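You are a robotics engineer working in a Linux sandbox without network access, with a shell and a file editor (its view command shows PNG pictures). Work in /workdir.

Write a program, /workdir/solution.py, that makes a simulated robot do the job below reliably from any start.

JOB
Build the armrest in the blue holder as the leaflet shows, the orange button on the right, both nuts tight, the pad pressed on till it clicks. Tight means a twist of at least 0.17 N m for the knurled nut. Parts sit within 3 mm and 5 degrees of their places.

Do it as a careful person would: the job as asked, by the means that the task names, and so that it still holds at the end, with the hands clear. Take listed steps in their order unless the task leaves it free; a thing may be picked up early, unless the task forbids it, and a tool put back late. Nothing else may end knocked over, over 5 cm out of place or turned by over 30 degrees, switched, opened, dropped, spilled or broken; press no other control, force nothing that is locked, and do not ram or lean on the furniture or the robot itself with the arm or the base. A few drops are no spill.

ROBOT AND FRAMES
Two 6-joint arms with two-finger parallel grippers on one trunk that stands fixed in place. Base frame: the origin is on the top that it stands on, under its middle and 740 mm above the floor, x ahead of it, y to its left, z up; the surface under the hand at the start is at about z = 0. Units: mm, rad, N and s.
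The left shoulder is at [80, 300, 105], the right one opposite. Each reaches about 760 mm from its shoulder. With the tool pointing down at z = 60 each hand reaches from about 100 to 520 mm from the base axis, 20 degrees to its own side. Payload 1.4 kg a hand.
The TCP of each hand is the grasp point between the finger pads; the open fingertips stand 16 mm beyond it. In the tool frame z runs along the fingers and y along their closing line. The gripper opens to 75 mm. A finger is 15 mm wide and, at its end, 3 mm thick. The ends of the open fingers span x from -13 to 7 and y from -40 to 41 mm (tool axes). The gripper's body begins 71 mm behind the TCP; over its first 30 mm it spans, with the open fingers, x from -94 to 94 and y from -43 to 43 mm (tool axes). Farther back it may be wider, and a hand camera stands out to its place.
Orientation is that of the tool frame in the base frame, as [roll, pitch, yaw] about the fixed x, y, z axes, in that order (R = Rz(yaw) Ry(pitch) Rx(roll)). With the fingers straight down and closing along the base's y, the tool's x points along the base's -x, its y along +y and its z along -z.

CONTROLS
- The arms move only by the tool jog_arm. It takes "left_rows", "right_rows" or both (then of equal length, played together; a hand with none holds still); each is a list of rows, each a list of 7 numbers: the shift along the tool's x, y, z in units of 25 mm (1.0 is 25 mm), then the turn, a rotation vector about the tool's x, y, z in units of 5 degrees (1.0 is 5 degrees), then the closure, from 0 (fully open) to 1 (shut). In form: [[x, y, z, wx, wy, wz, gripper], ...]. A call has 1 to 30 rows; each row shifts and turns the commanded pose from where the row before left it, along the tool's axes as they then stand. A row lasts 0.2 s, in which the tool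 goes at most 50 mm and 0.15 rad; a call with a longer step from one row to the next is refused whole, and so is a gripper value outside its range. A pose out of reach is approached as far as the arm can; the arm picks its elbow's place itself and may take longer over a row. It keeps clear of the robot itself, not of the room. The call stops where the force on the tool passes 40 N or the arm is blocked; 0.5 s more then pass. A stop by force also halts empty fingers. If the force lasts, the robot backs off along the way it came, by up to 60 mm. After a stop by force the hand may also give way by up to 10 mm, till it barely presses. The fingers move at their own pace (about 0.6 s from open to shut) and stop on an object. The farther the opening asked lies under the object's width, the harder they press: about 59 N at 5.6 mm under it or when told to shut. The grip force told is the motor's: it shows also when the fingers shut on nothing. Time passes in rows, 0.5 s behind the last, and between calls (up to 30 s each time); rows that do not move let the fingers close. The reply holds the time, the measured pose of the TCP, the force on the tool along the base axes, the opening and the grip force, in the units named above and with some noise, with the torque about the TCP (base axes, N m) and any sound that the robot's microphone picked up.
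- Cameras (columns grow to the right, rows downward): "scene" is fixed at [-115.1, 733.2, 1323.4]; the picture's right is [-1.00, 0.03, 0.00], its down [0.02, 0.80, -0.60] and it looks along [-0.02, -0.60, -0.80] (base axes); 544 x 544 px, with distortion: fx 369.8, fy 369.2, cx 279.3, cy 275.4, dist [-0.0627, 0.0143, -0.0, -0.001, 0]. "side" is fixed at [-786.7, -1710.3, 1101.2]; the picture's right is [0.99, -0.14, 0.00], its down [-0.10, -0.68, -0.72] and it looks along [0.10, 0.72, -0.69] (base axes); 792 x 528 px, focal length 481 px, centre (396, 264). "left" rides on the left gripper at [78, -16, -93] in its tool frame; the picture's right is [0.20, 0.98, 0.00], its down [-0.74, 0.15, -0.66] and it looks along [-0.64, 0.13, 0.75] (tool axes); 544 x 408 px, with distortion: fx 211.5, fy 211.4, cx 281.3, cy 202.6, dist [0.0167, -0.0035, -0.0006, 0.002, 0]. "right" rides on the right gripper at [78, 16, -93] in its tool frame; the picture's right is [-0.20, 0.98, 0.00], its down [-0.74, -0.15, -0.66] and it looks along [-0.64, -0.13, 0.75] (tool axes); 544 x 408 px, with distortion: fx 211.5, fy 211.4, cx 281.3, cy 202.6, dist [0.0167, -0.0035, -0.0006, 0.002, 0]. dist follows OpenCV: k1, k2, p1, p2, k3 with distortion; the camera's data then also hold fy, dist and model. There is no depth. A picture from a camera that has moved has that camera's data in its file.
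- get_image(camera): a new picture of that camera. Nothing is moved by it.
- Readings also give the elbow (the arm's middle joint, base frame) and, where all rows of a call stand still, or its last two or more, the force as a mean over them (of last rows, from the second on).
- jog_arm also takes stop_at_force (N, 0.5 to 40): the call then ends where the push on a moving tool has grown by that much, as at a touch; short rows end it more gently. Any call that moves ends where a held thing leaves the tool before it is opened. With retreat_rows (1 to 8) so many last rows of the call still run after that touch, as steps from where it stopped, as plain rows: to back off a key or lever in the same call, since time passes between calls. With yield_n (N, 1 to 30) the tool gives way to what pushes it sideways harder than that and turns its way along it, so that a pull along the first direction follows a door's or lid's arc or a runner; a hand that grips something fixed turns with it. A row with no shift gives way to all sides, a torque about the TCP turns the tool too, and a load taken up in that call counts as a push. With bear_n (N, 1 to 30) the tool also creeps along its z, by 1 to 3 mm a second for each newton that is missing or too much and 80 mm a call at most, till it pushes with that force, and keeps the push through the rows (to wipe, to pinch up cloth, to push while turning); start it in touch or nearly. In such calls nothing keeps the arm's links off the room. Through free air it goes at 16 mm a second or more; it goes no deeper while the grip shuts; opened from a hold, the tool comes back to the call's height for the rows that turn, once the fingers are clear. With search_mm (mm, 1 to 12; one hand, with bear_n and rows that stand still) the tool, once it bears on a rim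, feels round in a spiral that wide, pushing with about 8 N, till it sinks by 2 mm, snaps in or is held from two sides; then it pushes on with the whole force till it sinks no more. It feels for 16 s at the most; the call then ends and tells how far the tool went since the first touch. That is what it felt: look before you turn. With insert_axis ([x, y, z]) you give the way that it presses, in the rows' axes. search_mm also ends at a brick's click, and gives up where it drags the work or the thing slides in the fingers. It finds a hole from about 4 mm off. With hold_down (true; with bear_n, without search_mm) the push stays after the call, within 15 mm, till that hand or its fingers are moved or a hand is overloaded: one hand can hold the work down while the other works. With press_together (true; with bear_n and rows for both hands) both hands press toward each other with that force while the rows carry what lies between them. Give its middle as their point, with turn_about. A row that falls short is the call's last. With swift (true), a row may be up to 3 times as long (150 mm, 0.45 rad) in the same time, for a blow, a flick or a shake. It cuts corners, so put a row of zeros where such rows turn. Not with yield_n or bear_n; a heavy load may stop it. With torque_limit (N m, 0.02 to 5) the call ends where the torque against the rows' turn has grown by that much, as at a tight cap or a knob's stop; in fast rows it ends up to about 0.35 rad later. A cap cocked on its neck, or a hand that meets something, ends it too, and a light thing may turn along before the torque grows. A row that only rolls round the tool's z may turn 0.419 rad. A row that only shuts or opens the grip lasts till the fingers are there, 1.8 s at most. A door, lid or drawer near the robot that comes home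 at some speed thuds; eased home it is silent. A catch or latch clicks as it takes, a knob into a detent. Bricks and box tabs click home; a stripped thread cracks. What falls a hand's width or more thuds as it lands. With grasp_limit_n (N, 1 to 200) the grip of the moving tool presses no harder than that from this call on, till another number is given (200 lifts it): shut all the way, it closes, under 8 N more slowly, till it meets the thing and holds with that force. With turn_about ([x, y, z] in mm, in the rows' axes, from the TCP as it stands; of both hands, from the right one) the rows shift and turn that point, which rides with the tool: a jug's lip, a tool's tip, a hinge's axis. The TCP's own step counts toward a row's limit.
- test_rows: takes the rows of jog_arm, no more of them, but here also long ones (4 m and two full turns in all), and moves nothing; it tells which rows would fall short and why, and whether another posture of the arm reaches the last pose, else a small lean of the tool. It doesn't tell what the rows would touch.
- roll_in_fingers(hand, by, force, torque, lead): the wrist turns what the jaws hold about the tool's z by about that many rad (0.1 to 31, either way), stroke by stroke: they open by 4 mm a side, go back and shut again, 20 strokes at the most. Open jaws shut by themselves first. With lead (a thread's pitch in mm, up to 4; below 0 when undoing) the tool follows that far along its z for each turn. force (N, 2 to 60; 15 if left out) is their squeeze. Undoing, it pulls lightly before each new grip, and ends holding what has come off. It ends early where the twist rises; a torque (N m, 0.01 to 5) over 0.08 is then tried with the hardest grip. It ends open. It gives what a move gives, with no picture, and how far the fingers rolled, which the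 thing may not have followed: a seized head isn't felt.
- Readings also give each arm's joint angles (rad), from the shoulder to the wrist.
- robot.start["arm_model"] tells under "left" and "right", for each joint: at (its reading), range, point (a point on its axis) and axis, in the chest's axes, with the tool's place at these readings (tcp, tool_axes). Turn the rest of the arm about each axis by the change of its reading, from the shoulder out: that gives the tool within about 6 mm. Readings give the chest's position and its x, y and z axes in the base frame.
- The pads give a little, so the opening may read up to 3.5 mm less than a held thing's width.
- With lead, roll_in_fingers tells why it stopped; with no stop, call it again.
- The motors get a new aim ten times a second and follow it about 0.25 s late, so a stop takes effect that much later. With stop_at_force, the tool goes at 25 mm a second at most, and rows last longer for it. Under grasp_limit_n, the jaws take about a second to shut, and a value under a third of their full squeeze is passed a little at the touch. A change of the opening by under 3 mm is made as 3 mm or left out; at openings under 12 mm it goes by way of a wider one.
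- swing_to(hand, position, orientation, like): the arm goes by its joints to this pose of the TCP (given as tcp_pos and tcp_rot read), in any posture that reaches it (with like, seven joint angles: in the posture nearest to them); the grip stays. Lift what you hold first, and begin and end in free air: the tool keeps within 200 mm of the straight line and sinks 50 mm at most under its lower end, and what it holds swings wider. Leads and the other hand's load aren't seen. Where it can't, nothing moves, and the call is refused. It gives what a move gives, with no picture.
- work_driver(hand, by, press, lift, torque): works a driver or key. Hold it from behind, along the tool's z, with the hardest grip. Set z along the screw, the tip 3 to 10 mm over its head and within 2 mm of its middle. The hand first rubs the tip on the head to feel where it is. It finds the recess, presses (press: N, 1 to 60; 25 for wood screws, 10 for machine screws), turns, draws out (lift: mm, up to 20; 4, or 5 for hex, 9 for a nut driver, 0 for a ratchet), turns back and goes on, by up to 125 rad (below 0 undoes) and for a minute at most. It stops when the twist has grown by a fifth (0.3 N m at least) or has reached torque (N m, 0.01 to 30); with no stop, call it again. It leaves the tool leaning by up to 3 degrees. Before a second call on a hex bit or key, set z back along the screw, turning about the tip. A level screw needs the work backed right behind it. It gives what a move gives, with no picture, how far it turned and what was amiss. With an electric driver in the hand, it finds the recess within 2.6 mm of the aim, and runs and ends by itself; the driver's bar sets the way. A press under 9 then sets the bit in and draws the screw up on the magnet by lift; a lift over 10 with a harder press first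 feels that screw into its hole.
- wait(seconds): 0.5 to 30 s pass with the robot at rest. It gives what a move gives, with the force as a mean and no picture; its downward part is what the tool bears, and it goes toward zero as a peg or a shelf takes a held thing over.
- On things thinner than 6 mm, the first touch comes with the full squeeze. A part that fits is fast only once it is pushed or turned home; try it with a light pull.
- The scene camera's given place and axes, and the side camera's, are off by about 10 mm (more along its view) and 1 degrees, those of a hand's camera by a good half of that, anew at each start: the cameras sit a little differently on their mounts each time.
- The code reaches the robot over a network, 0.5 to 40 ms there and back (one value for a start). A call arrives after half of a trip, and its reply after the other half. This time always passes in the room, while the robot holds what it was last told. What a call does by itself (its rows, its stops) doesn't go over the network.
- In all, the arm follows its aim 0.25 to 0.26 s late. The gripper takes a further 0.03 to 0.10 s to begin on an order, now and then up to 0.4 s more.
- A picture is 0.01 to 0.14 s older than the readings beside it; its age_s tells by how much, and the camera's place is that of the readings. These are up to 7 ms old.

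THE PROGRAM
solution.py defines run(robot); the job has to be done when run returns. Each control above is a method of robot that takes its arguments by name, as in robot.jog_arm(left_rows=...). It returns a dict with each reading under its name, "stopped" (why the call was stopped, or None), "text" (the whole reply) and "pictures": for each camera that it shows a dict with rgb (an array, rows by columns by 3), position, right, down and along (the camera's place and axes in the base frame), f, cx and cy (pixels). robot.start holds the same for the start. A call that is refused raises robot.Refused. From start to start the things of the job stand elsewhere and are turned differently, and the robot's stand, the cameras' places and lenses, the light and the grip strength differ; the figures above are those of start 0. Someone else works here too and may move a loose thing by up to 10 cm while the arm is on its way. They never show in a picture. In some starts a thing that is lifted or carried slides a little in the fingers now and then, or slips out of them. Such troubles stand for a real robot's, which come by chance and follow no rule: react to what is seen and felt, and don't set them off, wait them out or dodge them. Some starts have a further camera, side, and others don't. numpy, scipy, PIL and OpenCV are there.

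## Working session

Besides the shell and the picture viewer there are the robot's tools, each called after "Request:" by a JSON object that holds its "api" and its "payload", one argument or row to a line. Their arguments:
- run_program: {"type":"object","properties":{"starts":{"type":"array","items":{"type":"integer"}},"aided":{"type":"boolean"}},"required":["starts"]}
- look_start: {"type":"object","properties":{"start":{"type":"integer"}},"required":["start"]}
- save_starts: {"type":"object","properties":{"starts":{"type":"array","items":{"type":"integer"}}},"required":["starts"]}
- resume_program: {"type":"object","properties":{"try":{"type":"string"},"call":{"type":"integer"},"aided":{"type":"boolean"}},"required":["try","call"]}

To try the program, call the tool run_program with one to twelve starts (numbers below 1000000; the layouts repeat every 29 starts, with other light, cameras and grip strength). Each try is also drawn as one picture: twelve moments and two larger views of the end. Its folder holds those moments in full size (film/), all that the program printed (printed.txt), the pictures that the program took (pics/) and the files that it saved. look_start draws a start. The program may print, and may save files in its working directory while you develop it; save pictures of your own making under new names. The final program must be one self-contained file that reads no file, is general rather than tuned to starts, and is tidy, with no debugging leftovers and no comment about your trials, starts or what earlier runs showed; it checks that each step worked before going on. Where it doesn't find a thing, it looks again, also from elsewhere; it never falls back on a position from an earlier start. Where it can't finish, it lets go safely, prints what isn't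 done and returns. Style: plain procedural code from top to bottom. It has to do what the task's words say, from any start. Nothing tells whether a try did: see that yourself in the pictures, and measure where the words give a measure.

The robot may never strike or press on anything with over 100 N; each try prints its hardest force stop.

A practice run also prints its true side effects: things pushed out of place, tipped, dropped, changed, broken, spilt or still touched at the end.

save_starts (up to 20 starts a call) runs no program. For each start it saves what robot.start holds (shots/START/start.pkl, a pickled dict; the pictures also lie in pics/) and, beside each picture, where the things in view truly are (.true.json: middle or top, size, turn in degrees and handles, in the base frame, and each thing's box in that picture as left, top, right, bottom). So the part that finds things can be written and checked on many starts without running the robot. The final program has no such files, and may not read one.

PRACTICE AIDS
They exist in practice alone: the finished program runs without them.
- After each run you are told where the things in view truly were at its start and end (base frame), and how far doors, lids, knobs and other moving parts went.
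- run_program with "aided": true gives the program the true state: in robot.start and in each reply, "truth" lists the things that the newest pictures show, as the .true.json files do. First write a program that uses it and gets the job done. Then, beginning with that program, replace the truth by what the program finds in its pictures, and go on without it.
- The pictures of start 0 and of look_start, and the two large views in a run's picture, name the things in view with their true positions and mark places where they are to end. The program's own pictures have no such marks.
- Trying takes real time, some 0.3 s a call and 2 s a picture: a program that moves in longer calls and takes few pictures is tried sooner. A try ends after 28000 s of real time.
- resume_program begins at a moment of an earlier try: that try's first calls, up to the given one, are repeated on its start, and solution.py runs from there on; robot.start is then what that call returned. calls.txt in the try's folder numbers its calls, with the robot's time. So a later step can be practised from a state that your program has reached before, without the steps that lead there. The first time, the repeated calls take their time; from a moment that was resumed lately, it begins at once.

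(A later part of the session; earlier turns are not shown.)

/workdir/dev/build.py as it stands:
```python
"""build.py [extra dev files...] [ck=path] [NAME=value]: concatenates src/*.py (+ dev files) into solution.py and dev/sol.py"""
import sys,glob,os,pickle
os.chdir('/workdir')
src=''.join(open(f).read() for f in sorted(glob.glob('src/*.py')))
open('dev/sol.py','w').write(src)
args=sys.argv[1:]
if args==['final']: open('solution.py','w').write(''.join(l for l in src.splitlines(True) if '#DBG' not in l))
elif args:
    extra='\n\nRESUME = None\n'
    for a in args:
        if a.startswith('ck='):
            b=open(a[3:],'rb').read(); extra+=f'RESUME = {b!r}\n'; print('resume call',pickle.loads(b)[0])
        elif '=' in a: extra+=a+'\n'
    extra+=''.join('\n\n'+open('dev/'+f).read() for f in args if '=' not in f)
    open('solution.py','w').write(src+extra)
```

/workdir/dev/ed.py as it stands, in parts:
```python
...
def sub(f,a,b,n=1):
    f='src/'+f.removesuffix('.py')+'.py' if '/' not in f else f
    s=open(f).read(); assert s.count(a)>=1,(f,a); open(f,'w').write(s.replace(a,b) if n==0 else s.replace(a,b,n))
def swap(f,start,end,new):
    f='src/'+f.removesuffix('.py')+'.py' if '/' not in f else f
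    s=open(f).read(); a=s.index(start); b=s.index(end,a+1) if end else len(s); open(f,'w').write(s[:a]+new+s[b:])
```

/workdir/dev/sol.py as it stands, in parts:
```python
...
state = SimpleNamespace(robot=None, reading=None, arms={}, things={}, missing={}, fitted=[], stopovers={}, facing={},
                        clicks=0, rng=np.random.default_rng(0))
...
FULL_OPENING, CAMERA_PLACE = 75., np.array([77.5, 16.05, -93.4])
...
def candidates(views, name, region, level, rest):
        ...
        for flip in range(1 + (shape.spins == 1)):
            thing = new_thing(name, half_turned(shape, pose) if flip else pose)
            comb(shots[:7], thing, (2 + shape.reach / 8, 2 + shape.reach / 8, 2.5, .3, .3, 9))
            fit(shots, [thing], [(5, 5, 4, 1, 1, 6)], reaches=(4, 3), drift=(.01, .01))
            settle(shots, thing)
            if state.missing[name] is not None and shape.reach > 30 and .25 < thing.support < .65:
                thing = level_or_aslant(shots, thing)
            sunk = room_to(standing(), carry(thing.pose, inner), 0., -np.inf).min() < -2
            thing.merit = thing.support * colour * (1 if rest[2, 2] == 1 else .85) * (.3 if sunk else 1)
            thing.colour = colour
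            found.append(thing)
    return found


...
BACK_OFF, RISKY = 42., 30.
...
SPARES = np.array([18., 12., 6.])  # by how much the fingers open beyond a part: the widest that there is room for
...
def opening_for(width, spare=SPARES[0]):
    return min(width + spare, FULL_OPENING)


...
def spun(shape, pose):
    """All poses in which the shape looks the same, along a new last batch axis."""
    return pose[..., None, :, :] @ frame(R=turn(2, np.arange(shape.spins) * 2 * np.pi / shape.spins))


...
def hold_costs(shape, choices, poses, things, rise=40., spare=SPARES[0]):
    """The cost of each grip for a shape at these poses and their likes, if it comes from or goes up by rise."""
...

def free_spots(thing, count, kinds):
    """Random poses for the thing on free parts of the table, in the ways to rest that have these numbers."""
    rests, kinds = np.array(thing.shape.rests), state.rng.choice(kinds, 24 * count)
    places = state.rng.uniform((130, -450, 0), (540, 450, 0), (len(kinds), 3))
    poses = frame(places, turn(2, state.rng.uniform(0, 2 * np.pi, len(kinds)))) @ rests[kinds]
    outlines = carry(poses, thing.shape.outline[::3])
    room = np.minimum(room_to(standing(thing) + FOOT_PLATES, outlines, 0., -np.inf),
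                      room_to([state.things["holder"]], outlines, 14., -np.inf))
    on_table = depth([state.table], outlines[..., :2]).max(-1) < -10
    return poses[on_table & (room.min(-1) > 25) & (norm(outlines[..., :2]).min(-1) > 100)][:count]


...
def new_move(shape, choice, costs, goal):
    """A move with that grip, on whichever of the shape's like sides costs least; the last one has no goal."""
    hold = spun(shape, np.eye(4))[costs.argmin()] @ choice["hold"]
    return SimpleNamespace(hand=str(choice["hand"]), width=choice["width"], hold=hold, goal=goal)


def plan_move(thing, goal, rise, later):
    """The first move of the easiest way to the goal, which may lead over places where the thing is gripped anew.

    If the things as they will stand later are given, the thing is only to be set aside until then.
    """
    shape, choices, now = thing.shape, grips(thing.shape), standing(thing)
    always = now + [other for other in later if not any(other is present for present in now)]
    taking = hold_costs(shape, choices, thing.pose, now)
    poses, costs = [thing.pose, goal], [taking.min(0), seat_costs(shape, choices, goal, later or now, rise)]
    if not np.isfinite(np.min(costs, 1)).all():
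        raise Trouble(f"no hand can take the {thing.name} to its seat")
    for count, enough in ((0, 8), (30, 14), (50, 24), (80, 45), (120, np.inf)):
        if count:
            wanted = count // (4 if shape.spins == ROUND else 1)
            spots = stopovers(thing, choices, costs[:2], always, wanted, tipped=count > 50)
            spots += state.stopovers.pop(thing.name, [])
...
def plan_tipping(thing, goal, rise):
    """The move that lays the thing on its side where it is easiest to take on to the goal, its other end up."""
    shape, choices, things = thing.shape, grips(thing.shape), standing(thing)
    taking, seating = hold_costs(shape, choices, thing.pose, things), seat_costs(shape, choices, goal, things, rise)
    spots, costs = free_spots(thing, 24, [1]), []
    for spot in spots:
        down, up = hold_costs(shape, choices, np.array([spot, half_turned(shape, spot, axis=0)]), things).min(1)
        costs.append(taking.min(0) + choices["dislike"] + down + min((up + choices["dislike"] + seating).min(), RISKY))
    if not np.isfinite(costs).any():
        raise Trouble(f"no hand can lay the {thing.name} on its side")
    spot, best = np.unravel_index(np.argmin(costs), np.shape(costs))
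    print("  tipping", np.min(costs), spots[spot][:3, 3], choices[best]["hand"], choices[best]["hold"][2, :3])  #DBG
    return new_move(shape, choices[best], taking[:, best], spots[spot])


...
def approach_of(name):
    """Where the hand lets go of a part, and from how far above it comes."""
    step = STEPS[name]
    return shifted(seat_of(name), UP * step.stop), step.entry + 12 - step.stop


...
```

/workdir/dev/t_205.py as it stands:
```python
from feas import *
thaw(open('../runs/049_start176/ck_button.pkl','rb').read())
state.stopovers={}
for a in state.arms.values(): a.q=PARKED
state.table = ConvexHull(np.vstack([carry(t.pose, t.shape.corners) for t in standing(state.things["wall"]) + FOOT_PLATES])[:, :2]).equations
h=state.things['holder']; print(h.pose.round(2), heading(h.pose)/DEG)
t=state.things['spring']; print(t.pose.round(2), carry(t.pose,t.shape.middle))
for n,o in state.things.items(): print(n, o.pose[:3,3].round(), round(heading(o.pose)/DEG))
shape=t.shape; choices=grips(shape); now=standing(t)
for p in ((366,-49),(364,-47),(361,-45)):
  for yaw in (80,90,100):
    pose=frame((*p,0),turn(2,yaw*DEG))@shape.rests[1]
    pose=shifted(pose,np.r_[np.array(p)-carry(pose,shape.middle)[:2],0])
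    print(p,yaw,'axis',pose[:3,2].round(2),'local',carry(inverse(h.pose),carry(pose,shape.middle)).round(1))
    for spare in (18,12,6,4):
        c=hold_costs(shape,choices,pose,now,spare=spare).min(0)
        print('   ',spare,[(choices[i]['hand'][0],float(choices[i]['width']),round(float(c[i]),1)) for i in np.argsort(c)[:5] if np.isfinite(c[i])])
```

```bash
cd /workdir; tail -5 runs/052_start175/printed.txt runs/053_start175/printed.txt; ls runs | grep -E "start(1|30|59|88|117|146|175|204)$"; grep -n "spring" runs/055_start194/log.txt | head -30;  grep -n "spring" runs/056_start194/log.txt | head -30; grep -n "column" runs/053_start175/log.txt | head -40
```

```text
029_start59
031_start117
041_start146
049_start175
052_start175
053_start175
057_start204
1:lea 0.63; hol 0.74; col 0.76; sta 0.69; bra 0.75; but 0.71; sle 0.86; fir 0.79; MISSING ['pad', 'cover', 'board', 'second nut', 'spring']
9:  spring     233  | [ -1 -79  -4] y-116 t1L c0.38 s0.21 m0.08 | [334  41  15] y-109 t90 c0.29 s0.32 m0.08 | [332  42   6] y70 t0L c0.33 s0.76 m0.07
10:lea 0.65; hol 0.74; col 0.75; sta 0.68; bra 0.77; but 0.73; sle 0.85; fir 0.80; cov 0.84; MISSING ['pad', 'board', 'second nut', 'spring']
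15:  spring     327  | [333  42   5] y-164 t0L c0.37 s0.72 m0.08 | [333  42   5] y-86 t1L c0.36 s0.72 m0.08 | [ -5 -82   6] y137 t90 c0.30 s0.12 m0.03
16:lea 0.65; hol 0.75; col 0.76; sta 0.68; bra 0.77; but 0.74; sle 0.84; fir 0.79; cov 0.85; pad 0.90; MISSING ['board', 'second nut', 'spring']
19:  spring     408  | [333  42  18] y-141 t0 c0.29 s0.28 m0.08 | [336  43  18] y-60 t90 c0.25 s0.21 m0.05 | [333  42   4] y98 t0L c0.26 s0.38 m0.03
149:  spring     224  | [ 204 -172    6] y123 t0 c0.70 s0.70 m0.49 | [ 204 -172    6] y166 t0 c0.69 s0.70 m0.49 | [ 204 -172    6] y87 t90 c0.66 s0.39 m0.22
150:  inspect spring right 3 [ 204.5  -171.71    5.54] 0 False 0.7
151:move spring left 10.8 None [-0.64  0.   -0.77]
152:  pick spring [ 0.45 62.22] [ 0.62  0.03 -0.04  0.   -0.    0.01] 481
153:  pick spring [ 0.42 71.99] [ 0.89 -0.16 -0.01  0.   -0.01  0.05] 483
156:== checkpoint spring_held call 487 t 798.4 cpu 228
158:  guide spring [  0.3   0.1 -20.8  -0.1   0.3   0. ] [[0.18, 0.75], [0.85, 0.87]] 0.88 493
159:  guide spring [-0.6  0.5 -9.5 -0.6 -0.2  0.2] [[0.16, 0.5], [0.88, 0.89]] 0.84 496
160:  guide spring [-1.1  1.2 -1.  -0.4 -0.1  0.1] [[0.28, 0.44], [0.84, 0.93]] 0.86 499
161:  seated spring [ 0.46 -0.6   0.25] [ 0.52 95.06]
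163:== checkpoint spring call 504 t 818.2 cpu 230tail: option used in invalid context -- 5
```

```bash
cd /workdir; for r in 052_start175 053_start175 049_start175; do echo $r; tail -n 4 runs/$r/printed.txt; done; grep -n "column" runs/049_start175/log.txt | head -20; head -n 22 runs/055_start194/log.txt | cut -c1-220; head -n 12 runs/056_start194/log.txt | cut -c1-200
```

```text
052_start175
raise Trouble(f"no hand can lay the {thing.name} on its side") / <run_path>.Trouble: no hand can lay the first nut on its side
done 6 calls 425 cpu 11 MB 256
053_start175

done 7 calls 726 cpu 37 MB 267
049_start175
button is not where it was. / SOUND 782 heard: snap / ALL DONE
done 9 calls 785 cpu 218 MB 467
56:  inspect column left 3 [437.84  16.07  67.38] 0 False 0.79
58:move column left 3.6 40.0 None [-0.77  0.   -0.64]
59:  pick column [  0.8  662.13] [ 0.26 -0.54  0.51  0.11 -0.02 -0.04] 238
60:  pick column [  0.76 679.58] [-1.19 -0.69 -0.2   0.16  0.08 -0.42] 240
63:== checkpoint column_held call 245 t 480.8 cpu 134
65:  guide column [ -1.4   0.8 -87.9  -0.1   0.3  -0.3] [[0.83, 0.87, 0.77], [0.0, 0.94, 0.89]] 254
66:  guide column [  1.    1.  -79.5  -0.5  -0.2  -0.1] [[0.84, 0.76], [0.0, 0.87]] 257
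67:  guide column [ -0.2  -0.4 -70.6  -0.9   0.   -0.1] [[0.84, 0.71], [0.0, 0.87]] 260
68:  guide column [ -0.3  -0.5 -58.   -0.5   0.3  -0. ] [[0.85, 0.74], [0.0, 0.83]] 263
69:  guide column [  0.2  -0.2 -37.8  -0.3   0.1   0. ] [[0.85, 0.78], [0.0, 0.79]] 266
70:  seated column [-0.06 -0.79 -0.25] [   0.83 1317.81]
71:== checkpoint column call 271 t 509.7 cpu 137
lea 0.63; hol 0.74; col 0.76; sta 0.69; bra 0.75; but 0.71; sle 0.86; fir 0.79; MISSING ['pad', 'cover', 'board', 'second nut', 'spring']
  pad        144 
  cover      158 
  board      171  | [353 356  15] y-90 t0 c0.38 s0.27 m0.10 | [354 356  13] y-90 t0 c0.35 s0.17 m0.06 | [353 448  13] y90 t0 c0.42 s0.19 m0.02
  pad        183 
  cover      191  | [ 342 -159   13] y-86 t0 c0.20 s0.81 m0.16
  board      205  | [352 356  13] y91 t0 c0.35 s0.19 m0.06 | [354 403  14] y90 t0 c0.35 s0.15 m0.05 | [399 437  15] y-179 t0 c0.27 s0.12 m0.03
  second nut 221  | [ 345 -484   -4] y78 t4L c0.34 s0.16 m0.05 | [ 540 -363   11] y-4 t90 c0.33 s0.17 m0.05 | [ 135 -488   -6] y76 t4L c0.31 s0.15 m0.05
  spring     233  | [ -1 -79  -4] y-116 t1L c0.38 s0.21 m0.08 | [334  41  15] y-109 t90 c0.29 s0.32 m0.08 | [332  42   6] y70 t0L c0.33 s0.76 m0.07
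lea 0.65; hol 0.74; col 0.75; sta 0.68; bra 0.77; but 0.73; sle 0.85; fir 0.80; cov 0.84; MISSING ['pad', 'board', 'second nut', 'spring']
  pad        253  | [ 427 -158   15] y-93 t0 c0.31 s0.91 m0.29
  board      273  | [374 358  14] y91 t0 c0.37 s0.16 m0.06 | [374 449  13] y-90 t0 c0.36 s0.13 m0.05 | [374 448  12] y90 t0 c0.37 s0.17 m0.02
  board      295  | [355 357  14] y90 t0 c0.35 s0.14 m0.05 | [355 357  11] y91 t0 c0.42 s0.17 m0.02 | [354 448  12] y-90 t0 c0.43 s0.14 m0.02
  second nut 314  | [ 117 -489   -6] y-30 t2L c0.30 s0.16 m0.05 | [ 119 -489   -7] y24 t1L c0.32 s0.15 m0.05 | [  70 -489   -5] y25 t2L c0.30 s0.16 m0.05
  spring     327  | [333  42   5] y-164 t0L c0.37 s0.72 m0.08 | [333  42   5] y-86 t1L c0.36 s0.72 m0.08 | [ -5 -82   6] y137 t90 c0.30 s0.12 m0.03
lea 0.65; hol 0.75; col 0.76; sta 0.68; bra 0.77; but 0.74; sle 0.84; fir 0.79; cov 0.85; pad 0.90; MISSING ['board', 'second nut', 'spring']
  board      375  | [354 450  14] y90 t0 c0.38 s0.20 m0.08 | [354 357  11] y91 t0 c0.41 s0.20 m0.03 | [355 357  11] y91 t0 c0.44 s0.16 m0.02
  second nut 395  | [ 480 -117    5] y-97 t0 c0.28 s0.35 m0.10 | [ 469 -111   11] y87 t90 c0.29 s0.31 m0.08 | [  73 -488   -5] y111 t1L c0.29 s0.15 m0.05
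  spring     408  | [333  42  18] y-141 t0 c0.29 s0.28 m0.08 | [336  43  18] y-60 t90 c0.25 s0.21 m0.05 | [333  42   4] y98 t0L c0.26 s0.38 m0.03
== checkpoint survey call 136 t 345.1 cpu 408
lea 0.66; hol 0.74; pad 0.91; col 0.76; cov 0.83; boa 0.75; sta 0.70L; bra 0.75L; but 0.71; sle 0.86; fir 0.80; sec 0.81; spr 0.60; MISSING []
== checkpoint survey call 74 t 158.8 cpu 110
  inspect bracket left 3 [456.85 165.37  82.51] 0 False 0.79
  button     121  | [283  -6  18] y-80 t0 c0.51 s0.78 m0.40 | [283  -6  18] y177 t0 c0.49 s0.78 m0.39 | [285  -9  18] y-16 t162 c0.46 s0.34 m0.13
  inspect button right 3 [282.52  -6.48  18.36] 0 False 0.78
move button left 28.0 [268.82 404.69   0.  ] [ 0.34  0.   -0.94]
  pick button [  0.88 150.82] [-0.65 -0.25 -0.04 -0.02 -0.01 -0.  ] 94
  pick button [  0.83 158.86] [-0.4   0.11 -0.19 -0.07  0.02 -0.02] 96
  width 25.9 [ 0.24  0.47 -0.84  0.   -0.   -0.  ]
  in hand 0.76 [ 0.51  0.28  0.98 -0.07 -0.01 -0.02] 102
  in hand 0.84 [-0.12 -0.03  0.8   0.07  0.88  0.02] 106
  on table [-0.71 -0.36  1.53  0.    0.01  0.  ]
```

```bash
cd /workdir; export OPENBLAS_NUM_THREADS=1; cat dev/ed.py; cat dev/x_job.py; grep -n "seat_costs\|new_move\|opening_for\|move.width" src/*.py dev/x_job.py dev/spy.py dev/lib.py
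```

```text
import os; os.chdir('/workdir')
def sub(f,a,b,n=1):
    f='src/'+f.removesuffix('.py')+'.py' if '/' not in f else f
    s=open(f).read(); assert s.count(a)>=1,(f,a); open(f,'w').write(s.replace(a,b) if n==0 else s.replace(a,b,n))
def swap(f,start,end,new):
    f='src/'+f.removesuffix('.py')+'.py' if '/' not in f else f
    s=open(f).read(); a=s.index(start); b=s.index(end,a+1) if end else len(s); open(f,'w').write(s[:a]+new+s[b:])
def save_shots(shots, name='shots.pkl'):
    pickle.dump((freeze(), [{k: v for k, v in vars(s).items() if k not in ('tones', 'maps')} for s in shots]), open(name, 'wb'))
def report(name, found, _r=report):
    if 'holder' in state.things and state.robot.n > 60: _r(name, found)
_find = find
def find(shots, name, region=WHOLE_TABLE, level=0., **kw):
    if state.robot.n > 60: save_shots(shots, f'find_{state.robot.n}_{name[:3]}.pkl')
    return _find(shots, name, region, level, **kw)
_stock = take_stock
def take_stock(shots):
    save_shots(shots); _stock(shots)
    print(' '.join(f"{n[:3]} {support(shots, x)[0]:.2f}" + ('L' if x.spread is LOOSE else '') + (f' t{np.arccos(x.pose[2,2])/DEG:.0f}' if x.pose[2, 2] < .99 else '') + ';' for n, x in state.things.items() if n != 'wall'), 'MISSING', list(state.missing))
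def run(robot):
    import resource, sys, re
    out, sys.stdout = sys.stdout, open('log.txt', 'w', buffering=1)
    try:
        if RESUME:
            state.robot = Spy(robot); state.robot.n = thaw(RESUME); note(robot.start)
            if globals().get('DROP'):
                state.robot.n = DROP
                for h in HANDS:
                    state.arms[h].closure = 1 - state.arms[h].opening / 75
                    if state.arms[h].load: t = unload(h); forget(t, [globals().get('AT', t.pose[:3, 3])])
                    command_anew(h)
        else:
            connect(Spy(robot)); state.done = []; survey(); checkpoint('survey')
        for step in STEPS.values():
            if step.name in state.done: continue
            if globals().get('UNTIL') == step.name: return
            if globals().get('FLIP') == step.name: state.fitted.remove(step.name); turn_over(state.things[step.name]); checkpoint('flipped')
            held = [h for h in HANDS if state.arms[h].load]
            if held:
                thing = state.arms[held[0]].load; guide_on(held[0], step)
                if is_seated(step, thing.pose): state.fitted.append(step.name)
            if step.name not in state.fitted:
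                fit_part(step)
                if KINDS[step.name] in ('nut', 'pad'): checkpoint(step.name + '_loose')
            if KINDS[step.name] == "nut": tighten(state.things[step.name])
            if step.name == "pad": press_pad()
            state.done.append(step.name); checkpoint(step.name)
        withdraw()
        print('ALL DONE')
    except Exception: traceback.print_exc(file=__import__('sys').stdout)
    finally:
        dump(); sys.stdout = out; L = open('log.txt').read().split('\n')
        print(' / '.join(l.strip().replace('Trying again: the ', '')[:70] for l in L if re.match(r'Trying|   STOP|   SOUND|   SHORT|REFUSED|ALL|.*(Error|Trouble)', l))[-700:])
        print('done', len(state.done), 'calls', state.robot.n, 'cpu', round(time.process_time()), 'MB', resource.getrusage(resource.RUSAGE_SELF).ru_maxrss // 1024)
src/g_plan.py:11:def opening_for(width, spare=SPARES[0]):
src/g_plan.py:38:        holds, balls = frame(place.point - R @ (-1, 0, place.bite), R), hand_balls(hand, opening_for(place.width))
src/g_plan.py:91:        costs[..., same] += awkwardness(hand, tools, path, opening_for(width, spare), things, shape.mass)
src/g_plan.py:95:def seat_costs(shape, choices, goal, things, rise):
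src/g_plan.py:127:def new_move(shape, choice, costs, goal):
src/g_plan.py:141:    poses, costs = [thing.pose, goal], [taking.min(0), seat_costs(shape, choices, goal, later or now, rise)]
src/g_plan.py:163:    return new_move(shape, choices[best], taking[:, best], poses[onward[0]] if onward[0] > 1 else None)
src/g_plan.py:169:    taking, seating = hold_costs(shape, choices, thing.pose, things), seat_costs(shape, choices, goal, things, rise)
src/g_plan.py:178:    return new_move(shape, choices[best], taking[:, best], spots[spot])
src/i_handle.py:103:    arm.closure = 1 - opening_for(move.width) / FULL_OPENING
src/i_handle.py:117:    if not max(move.width - 4.5, 2) < arm.grip < move.width + 2:
src/i_handle.py:118:        back_off(hand, max(opening_for(move.width), min(arm.grip + 8, FULL_OPENING)))
src/i_handle.py:148:    others, openings = standing(), [opening_for(arm.grip + 1, spare) for spare in SPARES]
src/k_job.py:96:    print("move", name, move.hand, move.width, None if move.goal is None else move.goal[:3, 3], move.hold[2, :3])  #DBG
src/k_job.py:107:               seat_costs(thing.shape, choices, goal, things, rise).min())
```

```bash
cd /workdir; export OPENBLAS_NUM_THREADS=1; cat > dev/e.py <<'E'
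from ed import *
swap('g_plan','def seat_costs','def free_spots','''def spare_costs(shape, choices, pose, things, rise=40.):
    """The costs of holding for each of the spares, since among other things the fingers may have to open less."""
    return np.array([hold_costs(shape, choices, pose, things, rise, spare) + (SPARES[0] - spare) / 2
                     for spare in SPARES])


def seat_costs(shape, choices, goal, things, rise):
    """The least cost of each grip at the seat."""
    return spare_costs(shape, choices, goal, things, rise).min((0, 1))


''')
swap('g_plan','def new_move','def plan_move','''def new_move(shape, choice, costs, goal):
    """A move with that grip, with the spare and on the like side that cost least; the last move has no goal."""
    spare, like = np.unravel_index(costs.argmin(), costs.shape)
    return SimpleNamespace(hand=str(choice["hand"]), width=choice["width"], goal=goal,
                           opening=opening_for(choice["width"], SPARES[spare]),
                           hold=spun(shape, np.eye(4))[like] @ choice["hold"])


''')
sub('g_plan','taking = hold_costs(shape, choices, thing.pose, now)','taking = spare_costs(shape, choices, thing.pose, now)')
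sub('g_plan','[taking.min(0), seat_costs','[taking.min((0, 1)), seat_costs')
sub('g_plan','taking[:, best]','taking[..., best]',0)
sub('g_plan','''    taking, seating = hold_costs(shape, choices, thing.pose, things), seat_costs(shape, choices, goal, things, rise)
''','''    taking, seating = spare_costs(shape, choices, thing.pose, things), seat_costs(shape, choices, goal, things, rise)
''')
sub('g_plan','''        costs.append(taking.min(0) + choices["dislike"] + down + min((up + choices["dislike"] + seating).min(), RISKY))
''','''        onward = min((up + choices["dislike"] + seating).min(), RISKY)
        costs.append(taking.min((0, 1)) + choices["dislike"] + down + onward)
''')
sub('i_handle','arm.closure = 1 - opening_for(move.width) / FULL_OPENING','arm.closure = 1 - move.opening / FULL_OPENING')
sub('i_handle','max(opening_for(move.width), min(','max(move.opening, min(')
sub('k_job','move.hand, move.width, None','move.hand, move.width, move.opening, None')
sub('f_find','(1 if rest[2, 2] == 1 else .85)','(1 if rest[2, 2] == 1 or shape.coiled else .85)')
E
python dev/e.py; python dev/build.py; cd dev; cat >> t_205.py <<'E'
t.pose=pose; print(plan_move(t,*approach_of('spring'),[]), state.cost)
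E
sed -i 's/for spare in (18,12,6,4)/for spare in ()/' t_205.py; python t_205.py | tail -8; cd ..; python dev/build.py lib.py spy.py x_job.py 'UNTIL="cover"'
```

```text
(361, -45) 100 axis [0.98 0.17 0.  ] local [83.8 59.7  5.5]
namespace(hand='right', width=np.float64(11.5), goal=array([[  0.2 ,  -0.  ,   0.98, 176.25],
       [  0.98,   0.  ,  -0.2 , 104.56],
       [  0.  ,   1.  ,   0.  ,   5.4 ],
       [  0.  ,   0.  ,   0.  ,   1.  ]]), opening=np.float64(23.5), hold=array([[-0.98, -0.  ,  0.17, -3.42],
       [-0.17, -0.  , -0.98, 13.61],
       [ 0.  , -1.  ,  0.  ,  5.75],
       [ 0.  ,  0.  ,  0.  ,  1.  ]])) 15.144787667586915
```

```bash
cd /workdir; cat >> dev/x_job.py <<'E'
_enter = enter
def enter(*a):
    try: return _enter(*a)
    except Trouble as t:
        state.fails = getattr(state, 'fails', 0) + ('lined up' in str(t))
        if state.fails >= globals().get('GIVEUP', 99): raise RuntimeError('gave up')
        raise
E
python dev/build.py lib.py spy.py x_job.py 'UNTIL="cover"' GIVEUP=2; grep -n "^GIVEUP\|^UNTIL" solution.py
```

```text
2479:UNTIL="cover"
2480:GIVEUP=2
```

Request:
{"api": "run_program", "payload": {
  "starts": [204,205]
}}

```text
start 204: the program ran to its end; ended at 566 s after 329 calls; force stops 0; side effects: ar column is still touched; picture: runs/058_start204/film.png
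truly, at the start (base frame, mm): arm bracket middle [228.0, 346.0, 83.0], turned 124.0 degrees; guide sleeve middle [259.0, 172.0, 20.0], turned 137.0 degrees; arm column middle [442.0, 8.0, 68.0], turned -101.0 degrees; height button middle [282.0, -87.0, 19.0], turned -18.0 degrees; head cover middle [345.0, -235.0, 13.0], turned -100.0 degrees; arm pad middle [449.0, -210.0, 16.0], turned -95.0 degrees; column stand middle [366.0, 300.0, 16.0], turned -90.0 degrees; fittings board middle [256.0, -230.0, 6.0], turned -90.0 degrees; leaflet middle [607.0, -246.0, 133.0], turned -91.0 degrees
truly, at the end (base frame, mm): arm bracket middle [334.0, 0.0, 95.0], turned -90.0 degrees; guide sleeve middle [275.0, 0.0, 80.0], turned 90.0 degrees; arm column middle [273.0, 0.0, 252.0], turned -90.0 degrees; height button middle [270.0, -392.0, 19.0], turned -94.0 degrees; head cover middle [345.0, -235.0, 13.0], turned -100.0 degrees; knurled nut middle [165.0, -273.0, 6.0], turned -65.0 degrees; arm pad middle [449.0, -210.0, 16.0], turned -95.0 degrees; fittings board middle [256.0, -230.0, 6.0], turned -90.0 degrees; column stand middle [366.0, 300.0, 16.0], turned -90.0 degrees
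column cannot be lined up. / raise Trouble(f"the {step.name} cannot be lined up") / <run_path>.Trouble: the column cannot be lined up / if state.fails >= globals().get('GIVEUP', 99): raise RuntimeError('gav / RuntimeError: gave up
done 2 calls 329 cpu 145 MB 412

start 205: the program ran to its end; ended at 841 s after 461 calls; force stops 0; side effects: none; picture: runs/058_start205/film.png
truly, at the start (base frame, mm): arm bracket middle [142.0, 99.0, 83.0], turned 84.0 degrees; guide sleeve middle [214.0, -6.0, 20.0], turned -132.0 degrees; arm column middle [227.0, 330.0, 18.0], turned -83.0 degrees; height button middle [346.0, -211.0, 19.0], turned -42.0 degrees; head cover middle [432.0, 52.0, 13.0], turned 74.0 degrees; knurled nut middle [228.0, -411.0, 6.0], turned -46.0 degrees; knurled nut middle [190.0, -309.0, 14.0], turned -164.0 degrees; arm pad middle [412.0, -389.0, 16.0], turned -96.0 degrees; column stand middle [346.0, 246.0, 16.0], turned -52.0 degrees; leaflet middle [592.0, -404.0, 133.0], turned -94.0 degrees; fittings board middle [202.0, -211.0, 6.0], turned -90.0 degrees
truly, at the end (base frame, mm): arm bracket middle [335.0, -100.0, 95.0], turned -90.0 degrees; guide sleeve middle [277.0, -100.0, 80.0], turned -89.0 degrees; arm column middle [277.0, -100.0, 168.0], turned -90.0 degrees; height button middle [277.0, -148.0, 198.0], turned -42.0 degrees; button spring middle [277.0, -147.0, 215.0], turned 90.0 degrees; head cover middle [432.0, 52.0, 13.0], turned 74.0 degrees; knurled nut middle [228.0, -411.0, 6.0], turned -46.0 degrees; knurled nut middle [190.0, -309.0, 14.0], turned -164.0 degrees; arm pad middle [412.0, -389.0, 16.0], turned -96.0 degrees; fittings board middle [202.0, -211.0, 6.0], turned -90.0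 degrees; leaflet middle [592.0, -404.0, 133.0], turned -94.0 degrees; column stand middle [346.0, 246.0, 16.0], turned -52.0 degrees
column does not go onto the bracket. / spring is not where it was.
done 5 calls 461 cpu 198 MB 447
```

```bash
cd /workdir; grep -n -A70 "inspect column" runs/058_start204/log.txt | cut -c1-160 | head -90; grep -n -A200 "inspect column" runs/058_start205/log.txt | cut -c1-170
```

```text
56:  inspect column left 3 [437.63  15.34  67.44] 0 False 0.78
57-  holes [0.84 0.1 ]
58-move column left 40.0 58.0 None [-0.77  0.   -0.64]
59-  pick column [  0.57 711.48] [-0.03 -0.01  0.07 -0.47 -0.13 -0.31] 232
60-  pick column [  0.73 698.08] [-0.98  1.02  0.75 -0.26 -0.13 -0.21] 234
61-  width 39.4 [-0.52 -0.1  -0.9   0.    0.01 -0.  ]
62-  in hand 0.77 [ 1.34 -0.33  0.72  0.25 -0.1  -0.17] 240
63-== checkpoint column_held call 240 t 470.4 cpu 127
64-  in hand 0.83 [ 1.95  0.42 -0.86 -0.17  0.64  0.2 ] 242
65-  in hand 0.78 [ 0.36 -0.08 -0.45  0.06 -0.03  0.04] 249
66-  guide column [ -0.2   5.2 -90.5  -0.9   0.5  -0.3] [[0.81, 0.78, 0.54], [0.0, 0.89, 0.82]] 0.59 249
67-  in hand 0.73 [ 0.21 -0.17 -0.29  0.04  0.06 -0.04] 252
68-  guide column [  2.   -1.1 -79.   -1.3  -1.4  -0. ] [[0.8, 0.61], [0.0, 0.9]] 0.57 252
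69-  in hand 0.7 [-0.03 -0.23 -0.01  0.06  0.03 -0.21] 255
70-  guide column [  1.9   2.  -80.3  -1.   -1.1   0.5] [[0.81, 0.63], [0.0, 0.91]] 0.55 255
71-  in hand 0.76 [-0.08  0.21  0.06 -0.05 -0.08  0.18] 258
72-  guide column [ -1.2   2.  -81.6  -1.4  -0.    0.1] [[0.81, 0.68], [0.0, 0.89]] 0.6 258
73-  in hand 0.75 [ 0.06 -0.03 -0.12 -0.01 -0.01 -0.02] 261
74-  guide column [  0.9   3.3 -81.3  -1.8   0.2   0.5] [[0.86, 0.62], [0.0, 0.89]] 0.62 261
75-  in hand 0.75 [-0.18  0.17  0.05 -0.07 -0.07  0.1 ] 264
76-  guide column [  1.4   6.6 -84.7  -0.8   0.5   0.8] [[0.84, 0.63], [0.0, 0.89]] 0.55 264
77-  in hand 0.72 [ 0.07 -0.06 -0.08  0.01  0.01 -0.04] 267
78-  guide column [ -0.4   5.1 -84.5  -0.7   0.3   0.4] [[0.85, 0.57], [0.0, 0.9]] 0.57 267
79-  in hand 0.72 [ 0.07 -0.04 -0.06 -0.    0.01 -0.02] 270
80-  guide column [  0.2   4.9 -84.4  -0.8   0.    0.2] [[0.86, 0.55], [0.0, 0.89]] 0.55 270
81-  in hand 0.72 [ 0.13 -0.   -0.08 -0.04  0.04 -0.05] 273
82-  guide column [  0.3   5.1 -84.5  -0.8   0.1   0.4] [[0.85, 0.56], [0.0, 0.88]] 0.56 273
83-  in hand 0.74 [ 0.02 -0.03 -0.14 -0.07 -0.05 -0.06] 276
84-  guide column [  2.1   5.3 -84.7  -0.8  -0.6   0.4] [[0.85, 0.6], [0.0, 0.9]] 0.52 276
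85-  in hand 0.74 [ 0.04 -0.08 -0.02  0.04  0.02 -0.05] 279
86-  guide column [  1.    6.7 -84.1  -0.5   0.4   0.5] [[0.85, 0.59], [0.0, 0.89]] 0.55 279
87-  in hand 0.75 [ 0.1  -0.13 -0.08  0.04  0.04 -0.06] 282
88-  guide column [  5.1   3.4 -78.4  -1.6  -0.9   0.6] [[0.84, 0.64], [0.0, 0.89]] 0.64 282
89-Trying again: the column cannot be lined up.
90-  in hand 0.85 [ 0.22 -0.12 -0.12  0.04  0.06 -0.07] 284
91-  in hand 0.87 [-0.29  0.28  0.27 -0.1  -0.04  0.06] 288
92-  in hand 0.8 [ 0.58 -0.12 -0.43 -0.06  0.11 -0.13] 295
93-  guide column [  2.8   6.1 -91.   -0.2  -0.3  -0.2] [[0.81, 0.53, 0.73], [0.0, 0.87, 0.87]] 0.45 295
94-  in hand 0.78 [-0.16 -0.13  0.08  0.1  -0.04  0.  ] 298
95-  guide column [  1.6   5.3 -82.7  -1.2  -0.5   0.3] [[0.85, 0.87], [0.0, 0.86]] 0.71 298
96-  guide column [  1.6   5.  -83.   -1.3  -0.5   0.5] [[0.85, 0.89], [0.0, 0.86]] 0.79 301
97-  guide column [  2.5   5.2 -83.7  -0.8  -0.2   0.6] [[0.85, 0.91], [0.0, 0.87]] 0.79 304
98-  guide column [  2.4   5.1 -83.7  -0.8  -0.2   0.6] [[0.86, 0.9], [0.0, 0.86]] 0.78 307
99-  guide column [  2.4   5.2 -83.7  -0.9  -0.2   0.7] [[0.86, 0.91], [0.0, 0.87]] 0.79 310
100-  guide column [  2.4   5.1 -83.7  -1.   -0.1   0.7] [[0.86, 0.91], [0.0, 0.87]] 0.79 313
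101-  guide column [  1.9   6.4 -85.3  -0.6   0.1   0.5] [[0.87, 0.9], [0.0, 0.87]] 0.79 316
102-  guide column [  2.5   6.3 -85.1  -0.7  -0.    0.4] [[0.87, 0.91], [0.0, 0.87]] 0.78 319
103-  guide column [  2.4   6.1 -85.   -0.8   0.1   0.4] [[0.87, 0.91], [0.0, 0.87]] 0.78 322
104-  guide column [  2.4   5.9 -85.2  -0.5  -0.1   0.4] [[0.86, 0.89], [0.0, 0.87]] 0.79 325
105-  guide column [  2.6   5.9 -85.2  -0.5  -0.1   0.4] [[0.86, 0.89], [0.0, 0.88]] 0.79 328
106-Traceback (most recent call last):
107-  File "solution.py", line 2635, in enter
108-    try: return _enter(*a)
109-                ~~~~~~^^^^
110-  File "solution.py", line 2102, in enter
111-    raise Trouble(f"the {step.name} cannot be lined up")
112-<run_path>.Trouble: the column cannot be lined up
113-
114-During handling of the above exception, another exception occurred:
115-
116-Traceback (most recent call last):
117-  File "solution.py", line 2621, in run
118-    fit_part(step)
119-    ~~~~~~~~^^^^^^
120-  File "solution.py", line 2414, in fit_part
121-    guide_on(hand, step)
122-    ~~~~~~~~^^^^^^^^^^^^
123-  File "solution.py", line 2145, in guide_on
124-    slide_on(hand, base, seat, step, shots)
125-    ~~~~~~~~^^^^^^^^^^^^^^^^^^^^^^^^^^^^^^^
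126-  File "solution.py", line 2131, in slide_on
46:  inspect column left 3 [234.39 328.06  18.45] 86 False 0.85
47-  holes [0.78 0.12]
48-move column left 56.0 74.0 [298.35 208.13  13.01] [0.98 0.   0.17]
49-  pick column [   0.85 1106.43] [-0.41  0.23  0.    0.13  0.18 -0.09] 202
50-  pick column [   0.85 1174.99] [-0.65  0.42 -0.07  0.2   0.35  0.  ] 204
51-  width 55.8 [ 0.6   0.39 -0.16  0.   -0.    0.  ]
52-  in hand 0.89 [ 0.19  0.29 -0.72 -0.01 -0.33 -0.3 ] 208
53-  in hand 0.89 [ 0.02  0.03 -0.12  0.01 -0.02  0.01] 210
54-  on table [-0.25  0.22 -1.07  0.   -0.   -0.  ]
55:  inspect column left 3 [251.54 159.91  18.13] 86 False 0.84
56-  holes [0.76 0.16]
57-move column left 56.0 74.0 [234.    67.66   0.  ] [ 0.87  0.   -0.5 ]
58-  pick column [   0.82 1080.65] [ 0.38 -0.88  0.42  0.12 -0.07  0.05] 223
59-  pick column [   0.84 1142.52] [ 0.63 -0.39  1.37  0.26 -0.16  0.22] 225
60-  width 55.8 [-0.58 -0.42  0.66 -0.   -0.    0.  ]
61-  in hand 0.84 [ 0.09  0.15 -0.14  0.11 -0.04 -0.16] 229
62-  in hand 0.85 [ 0.18  0.05  0.2  -0.07  0.18 -0.01] 231
63-  on table [-0.53  1.6   0.39  0.01 -0.01 -0.  ]
64:  inspect column left 3 [234.2   65.36  67.57] 0 False 0.87
65-  holes [0.83 0.08]
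66-move column left 40.0 58.0 None [-0.77  0.   -0.64]
67-  pick column [  0.83 611.46] [-0.45 -1.04  0.97  0.11  0.   -0.04] 244
68-  pick column [  0.84 680.29] [-0.86 -0.78  1.61 -0.11  0.13  0.02] 246
69-  width 39.8 [ 0.3   0.97  0.69  0.    0.   -0.  ]
70-  in hand 0.91 [ 2.82  1.12 -3.04 -0.81  0.31  0.62] 250
71-== checkpoint column_held call 250 t 463.6 cpu 123
72-  in hand 0.88 [ 0.32  0.06 -0.38 -0.18 -0.   -0.12] 252
73-  in hand 0.73 [-0.03 -0.01 -0.01 -0.08 -0.03 -0.03] 259
74-  guide column [ -1.   -0.5 -85.9  -0.6  -0.2   0. ] [[0.87, 0.82, 0.88], [0.0, 0.91, 0.88]] 0.74 259
75-  guide column [ -0.7   1.5 -83.   -0.9  -0.6  -0.3] [[0.88, 0.88], [0.0, 0.88]] 0.88 262
76-  guide column [  0.3  -0.8 -79.3  -1.   -0.4   0.1] [[0.89, 0.86], [0.0, 0.86]] 0.86 265
77-  guide column [ -1.3   0.8 -75.2  -0.4   0.1   0.2] [[0.88, 0.85], [0.0, 0.83]] 0.85 268
78-  guide column [ -1.4   0.5 -85.9  -0.5   0.2   0.1] [[0.89, 0.89], [0.0, 0.86]] 0.89 271
79-  guide column [ -0.3   0.  -77.3  -1.1  -0.5   0.1] [[0.89, 0.84], [0.0, 0.85]] 0.84 274
80-  guide column [ -1.2   0.9 -75.   -0.3   0.2  -0. ] [[0.88, 0.86], [0.0, 0.85]] 0.86 277
81-  guide column [ -1.5   0.6 -85.7  -0.3   0.4  -0.1] [[0.87, 0.89], [0.0, 0.87]] 0.87 280
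82-  guide column [ -0.8  -0.5 -81.   -0.9  -0.1  -0.1] [[0.89, 0.87], [0.0, 0.88]] 0.87 283
83-  guide column [ -1.    0.9 -75.1  -0.6  -0.2   0.1] [[0.9, 0.86], [0.0, 0.84]] 0.86 286
84-  guide column [ -1.7   0.2 -74.8   0.2   0.4  -0.1] [[0.87, 0.85], [0.0, 0.84]] 0.85 289
85-Trying again: the column does not go onto the bracket.
86-  in hand 0.89 [ 0.06 -0.01  0.03  0.01  0.04 -0.03] 291
87-  in hand 0.88 [-0.11 -0.07  0.15  0.16  0.03  0.08] 295
88-  guide column [ -2.8   2.7 -87.7  -0.1  -0.   -0.4] [[0.86, 0.83, 0.82], [0.0, 0.88, 0.85]] 0.82 302
89-  guide column [  1.4  -2.3 -77.   -1.4  -1.1  -0.3] [[0.87, 0.84], [0.0, 0.86]] 0.84 305
90-  guide column [  0.6  -0.7 -81.   -0.7  -0.6  -0.4] [[0.89, 0.83], [0.0, 0.87]] 0.83 308
91-  guide column [ -0.3  -0.2 -74.4  -0.4  -0.2  -0.4] [[0.91, 0.84], [0.0, 0.87]] 0.84 311
92-  guide column [ -0.5  -0.5 -66.7   0.    0.1  -0.1] [[0.89, 0.84], [0.0, 0.84]] 0.84 314
93-  guide column [ -0.3  -0.3 -53.1  -0.1  -0.   -0. ] [[0.92, 0.82], [0.0, 0.83]] 0.82 317
94-  guide column [ -0.2  -0.4 -38.4  -0.1  -0.2   0.1] [[0.91, 0.83], [0.0, 0.7]] 0.83 320
95-  seated column [0.79 0.41 0.15] [   0.74 1452.45]
96-== checkpoint column call 325 t 545.0 cpu 137
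97-  button     142  | [ 346 -213   19] y-121 t0 c0.53 s0.84 m0.45 | [ 346 -212   19] y-15 t0 c0.49 s0.85 m0.41 | [ 353 -209   25] y-60 t75L c0.51 s0.35 m0.15
98-  inspect button right 3 [ 345.56 -213.13   18.76] 0 False 0.84
99-move button right 28.0 46.0 None [-0.77  0.   -0.64]
100-  pick button [  0.88 197.11] [ 0.43 -0.23 -0.03 -0.01 -0.    0.04] 336
101-  pick button [  0.76 232.73] [ 0.01 -0.25  0.26 -0.02  0.01  0.02] 338
102-  width 26.1 [-0.02 -0.02 -0.68 -0.    0.    0.  ]
103-  in hand 0.9 [ 0.25  0.23  0.06 -0.54  1.5   0.54] 342
104-== checkpoint button_held call 342 t 590.3 cpu 147
105-  in hand 0.89 [ 0.08 -0.09 -0.01 -0.    0.05 -0.19] 345
106-  guide button [ -2.2  -2.  -33.1  -0.5   0.4   0. ] [[0.88, 0.88], [0.87, 0.9]] 0.88 350
107-  guide button [  0.2  -1.2 -25.8   0.5  -0.3  -1.9] [[0.85, 0.83], [0.86, 0.92]] 0.83 353
108-  guide button [  0.4  -1.  -20.    0.4   0.5  -1.5] [[0.87, 0.83], [0.85, 0.92]] 0.83 356
109-  guide button [  0.3  -0.3 -18.1   0.    0.   -0.4] [[0.87, 0.88], [0.85, 0.9]] 0.87 359
110-  guide button [-0.3 -0.2 -9.1 -0.1 -0.  -0. ] [[0.87, 0.83], [0.86, 0.9]] 0.83 362
111-  guide button [ 0.3 -0.1 -2.7 -0.1 -0.1  0.1] [[0.92, 0.95], [0.87, 0.88]] 0.88 365
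112-  seated button [-0.53 -0.43 -0.32] [  0.9  227.11]
113-== checkpoint button call 370 t 628.6 cpu 151
114-  spring     157  | [360 -46   6] y-80 t0 c0.42 s0.42 m0.18 | [361 -47   6] y-87 t0 c0.42 s0.42 m0.18 | [360 -48   6] y-160 t90 c0.37 s0.36 m0.13
115-Trying again: the spring is not where it was.
116-  spring     167  | [363 -49   6] y85 t90 c0.52 s0.58 m0.30 | [363 -51   6] y91 t0 c0.52 s0.47 m0.24 | [363 -51   6] y77 t0 c0.51 s0.47 m0.24
117-  spring     176  | [364 -50   5] y94 t90 c0.49 s0.55 m0.27 | [363 -48   6] y30 t0 c0.53 s0.35 m0.19 | [364 -50   6] y-52 t0 c0.49 s0.37 m0.18
118-  inspect spring right 3 [363.65 -49.69   5.25] 90 False 0.55
119-move spring left 11.5 23.5 [277.33 179.86   5.4 ] [-0.  1.  0.]
120-  pick spring [ 0.64 55.56] [ 0.14 -0.28  0.43  0.   -0.   -0.07] 411
121-  pick spring [ 0.46 58.62] [-0.03 -0.65  1.09 -0.01 -0.01 -0.15] 413
122-  width 10.9 [-1.87 -0.53 -0.27 -0.    0.   -0.  ]
123-  in hand 0.34 [ 1.2  -0.11  0.82  0.16 -0.   -0.27] 417
124-  in hand 0.42 [-0.79  0.   -0.3  -0.    0.07  0.04] 419
125-  on table [ 0.4   0.08 -0.93 -0.   -0.01 -0.  ]
126-  spring     192  | [281 186   6] y-17 t90 c0.69 s0.45 m0.31 | [281 185   5] y-30 t0 c0.65 s0.41 m0.27 | [281 185   6] y-100 t0 c0.63 s0.41 m0.26
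127-  inspect spring left 3 [281.03 185.88   5.65] 90 False 0.45
128-move spring left 10.8 28.8 None [-0.98  0.   -0.17]
129-  pick spring [ 0.71 58.69] [-0.8  -1.17  0.18 -0.    0.    0.02] 434
130-  pick spring [ 0.61 67.06] [-0.7  -1.51  0.17 -0.02  0.01 -0.11] 436
131-  width 9.8 [-0.55 -0.9   0.5   0.   -0.    0.  ]
132-  in hand 0.61 [-0.45  0.15  0.02  0.01 -0.52 -0.03] 440
133-== checkpoint spring_held call 440 t 815.4 cpu 195
134-  in hand 0.87 [-0.16  0.2   0.2   0.01 -0.49 -0.03] 443
135-  guide spring [  0.2  -2.4 -19.5   1.    0.1  -0.1] [[0.87, 0.9], [0.91, 0.9]] 0.91 447
136-  guide spring [-0.1  0.9 -9.1 -0.1 -0.2  0.2] [[0.64, 0.74], [0.91, 0.91]] 0.9 450
137-  guide spring [-0.3  0.4 -3.3  0.4 -0.1  0.2] [[0.84, 0.63], [0.93, 0.91]] 0.91 453
138-  guide spring [-1.1 -0.3 -2.2  0.3  0.   0. ] [[0.86, 0.57], [0.95, 0.91]] 0.9 456
139-  seated spring [0.27 0.21 0.04] [ 0.77 87.91]
140-  pin [np.float32(0.11586639), np.float32(0.31282663)]
141-== checkpoint spring call 461 t 840.9 cpu 198
```

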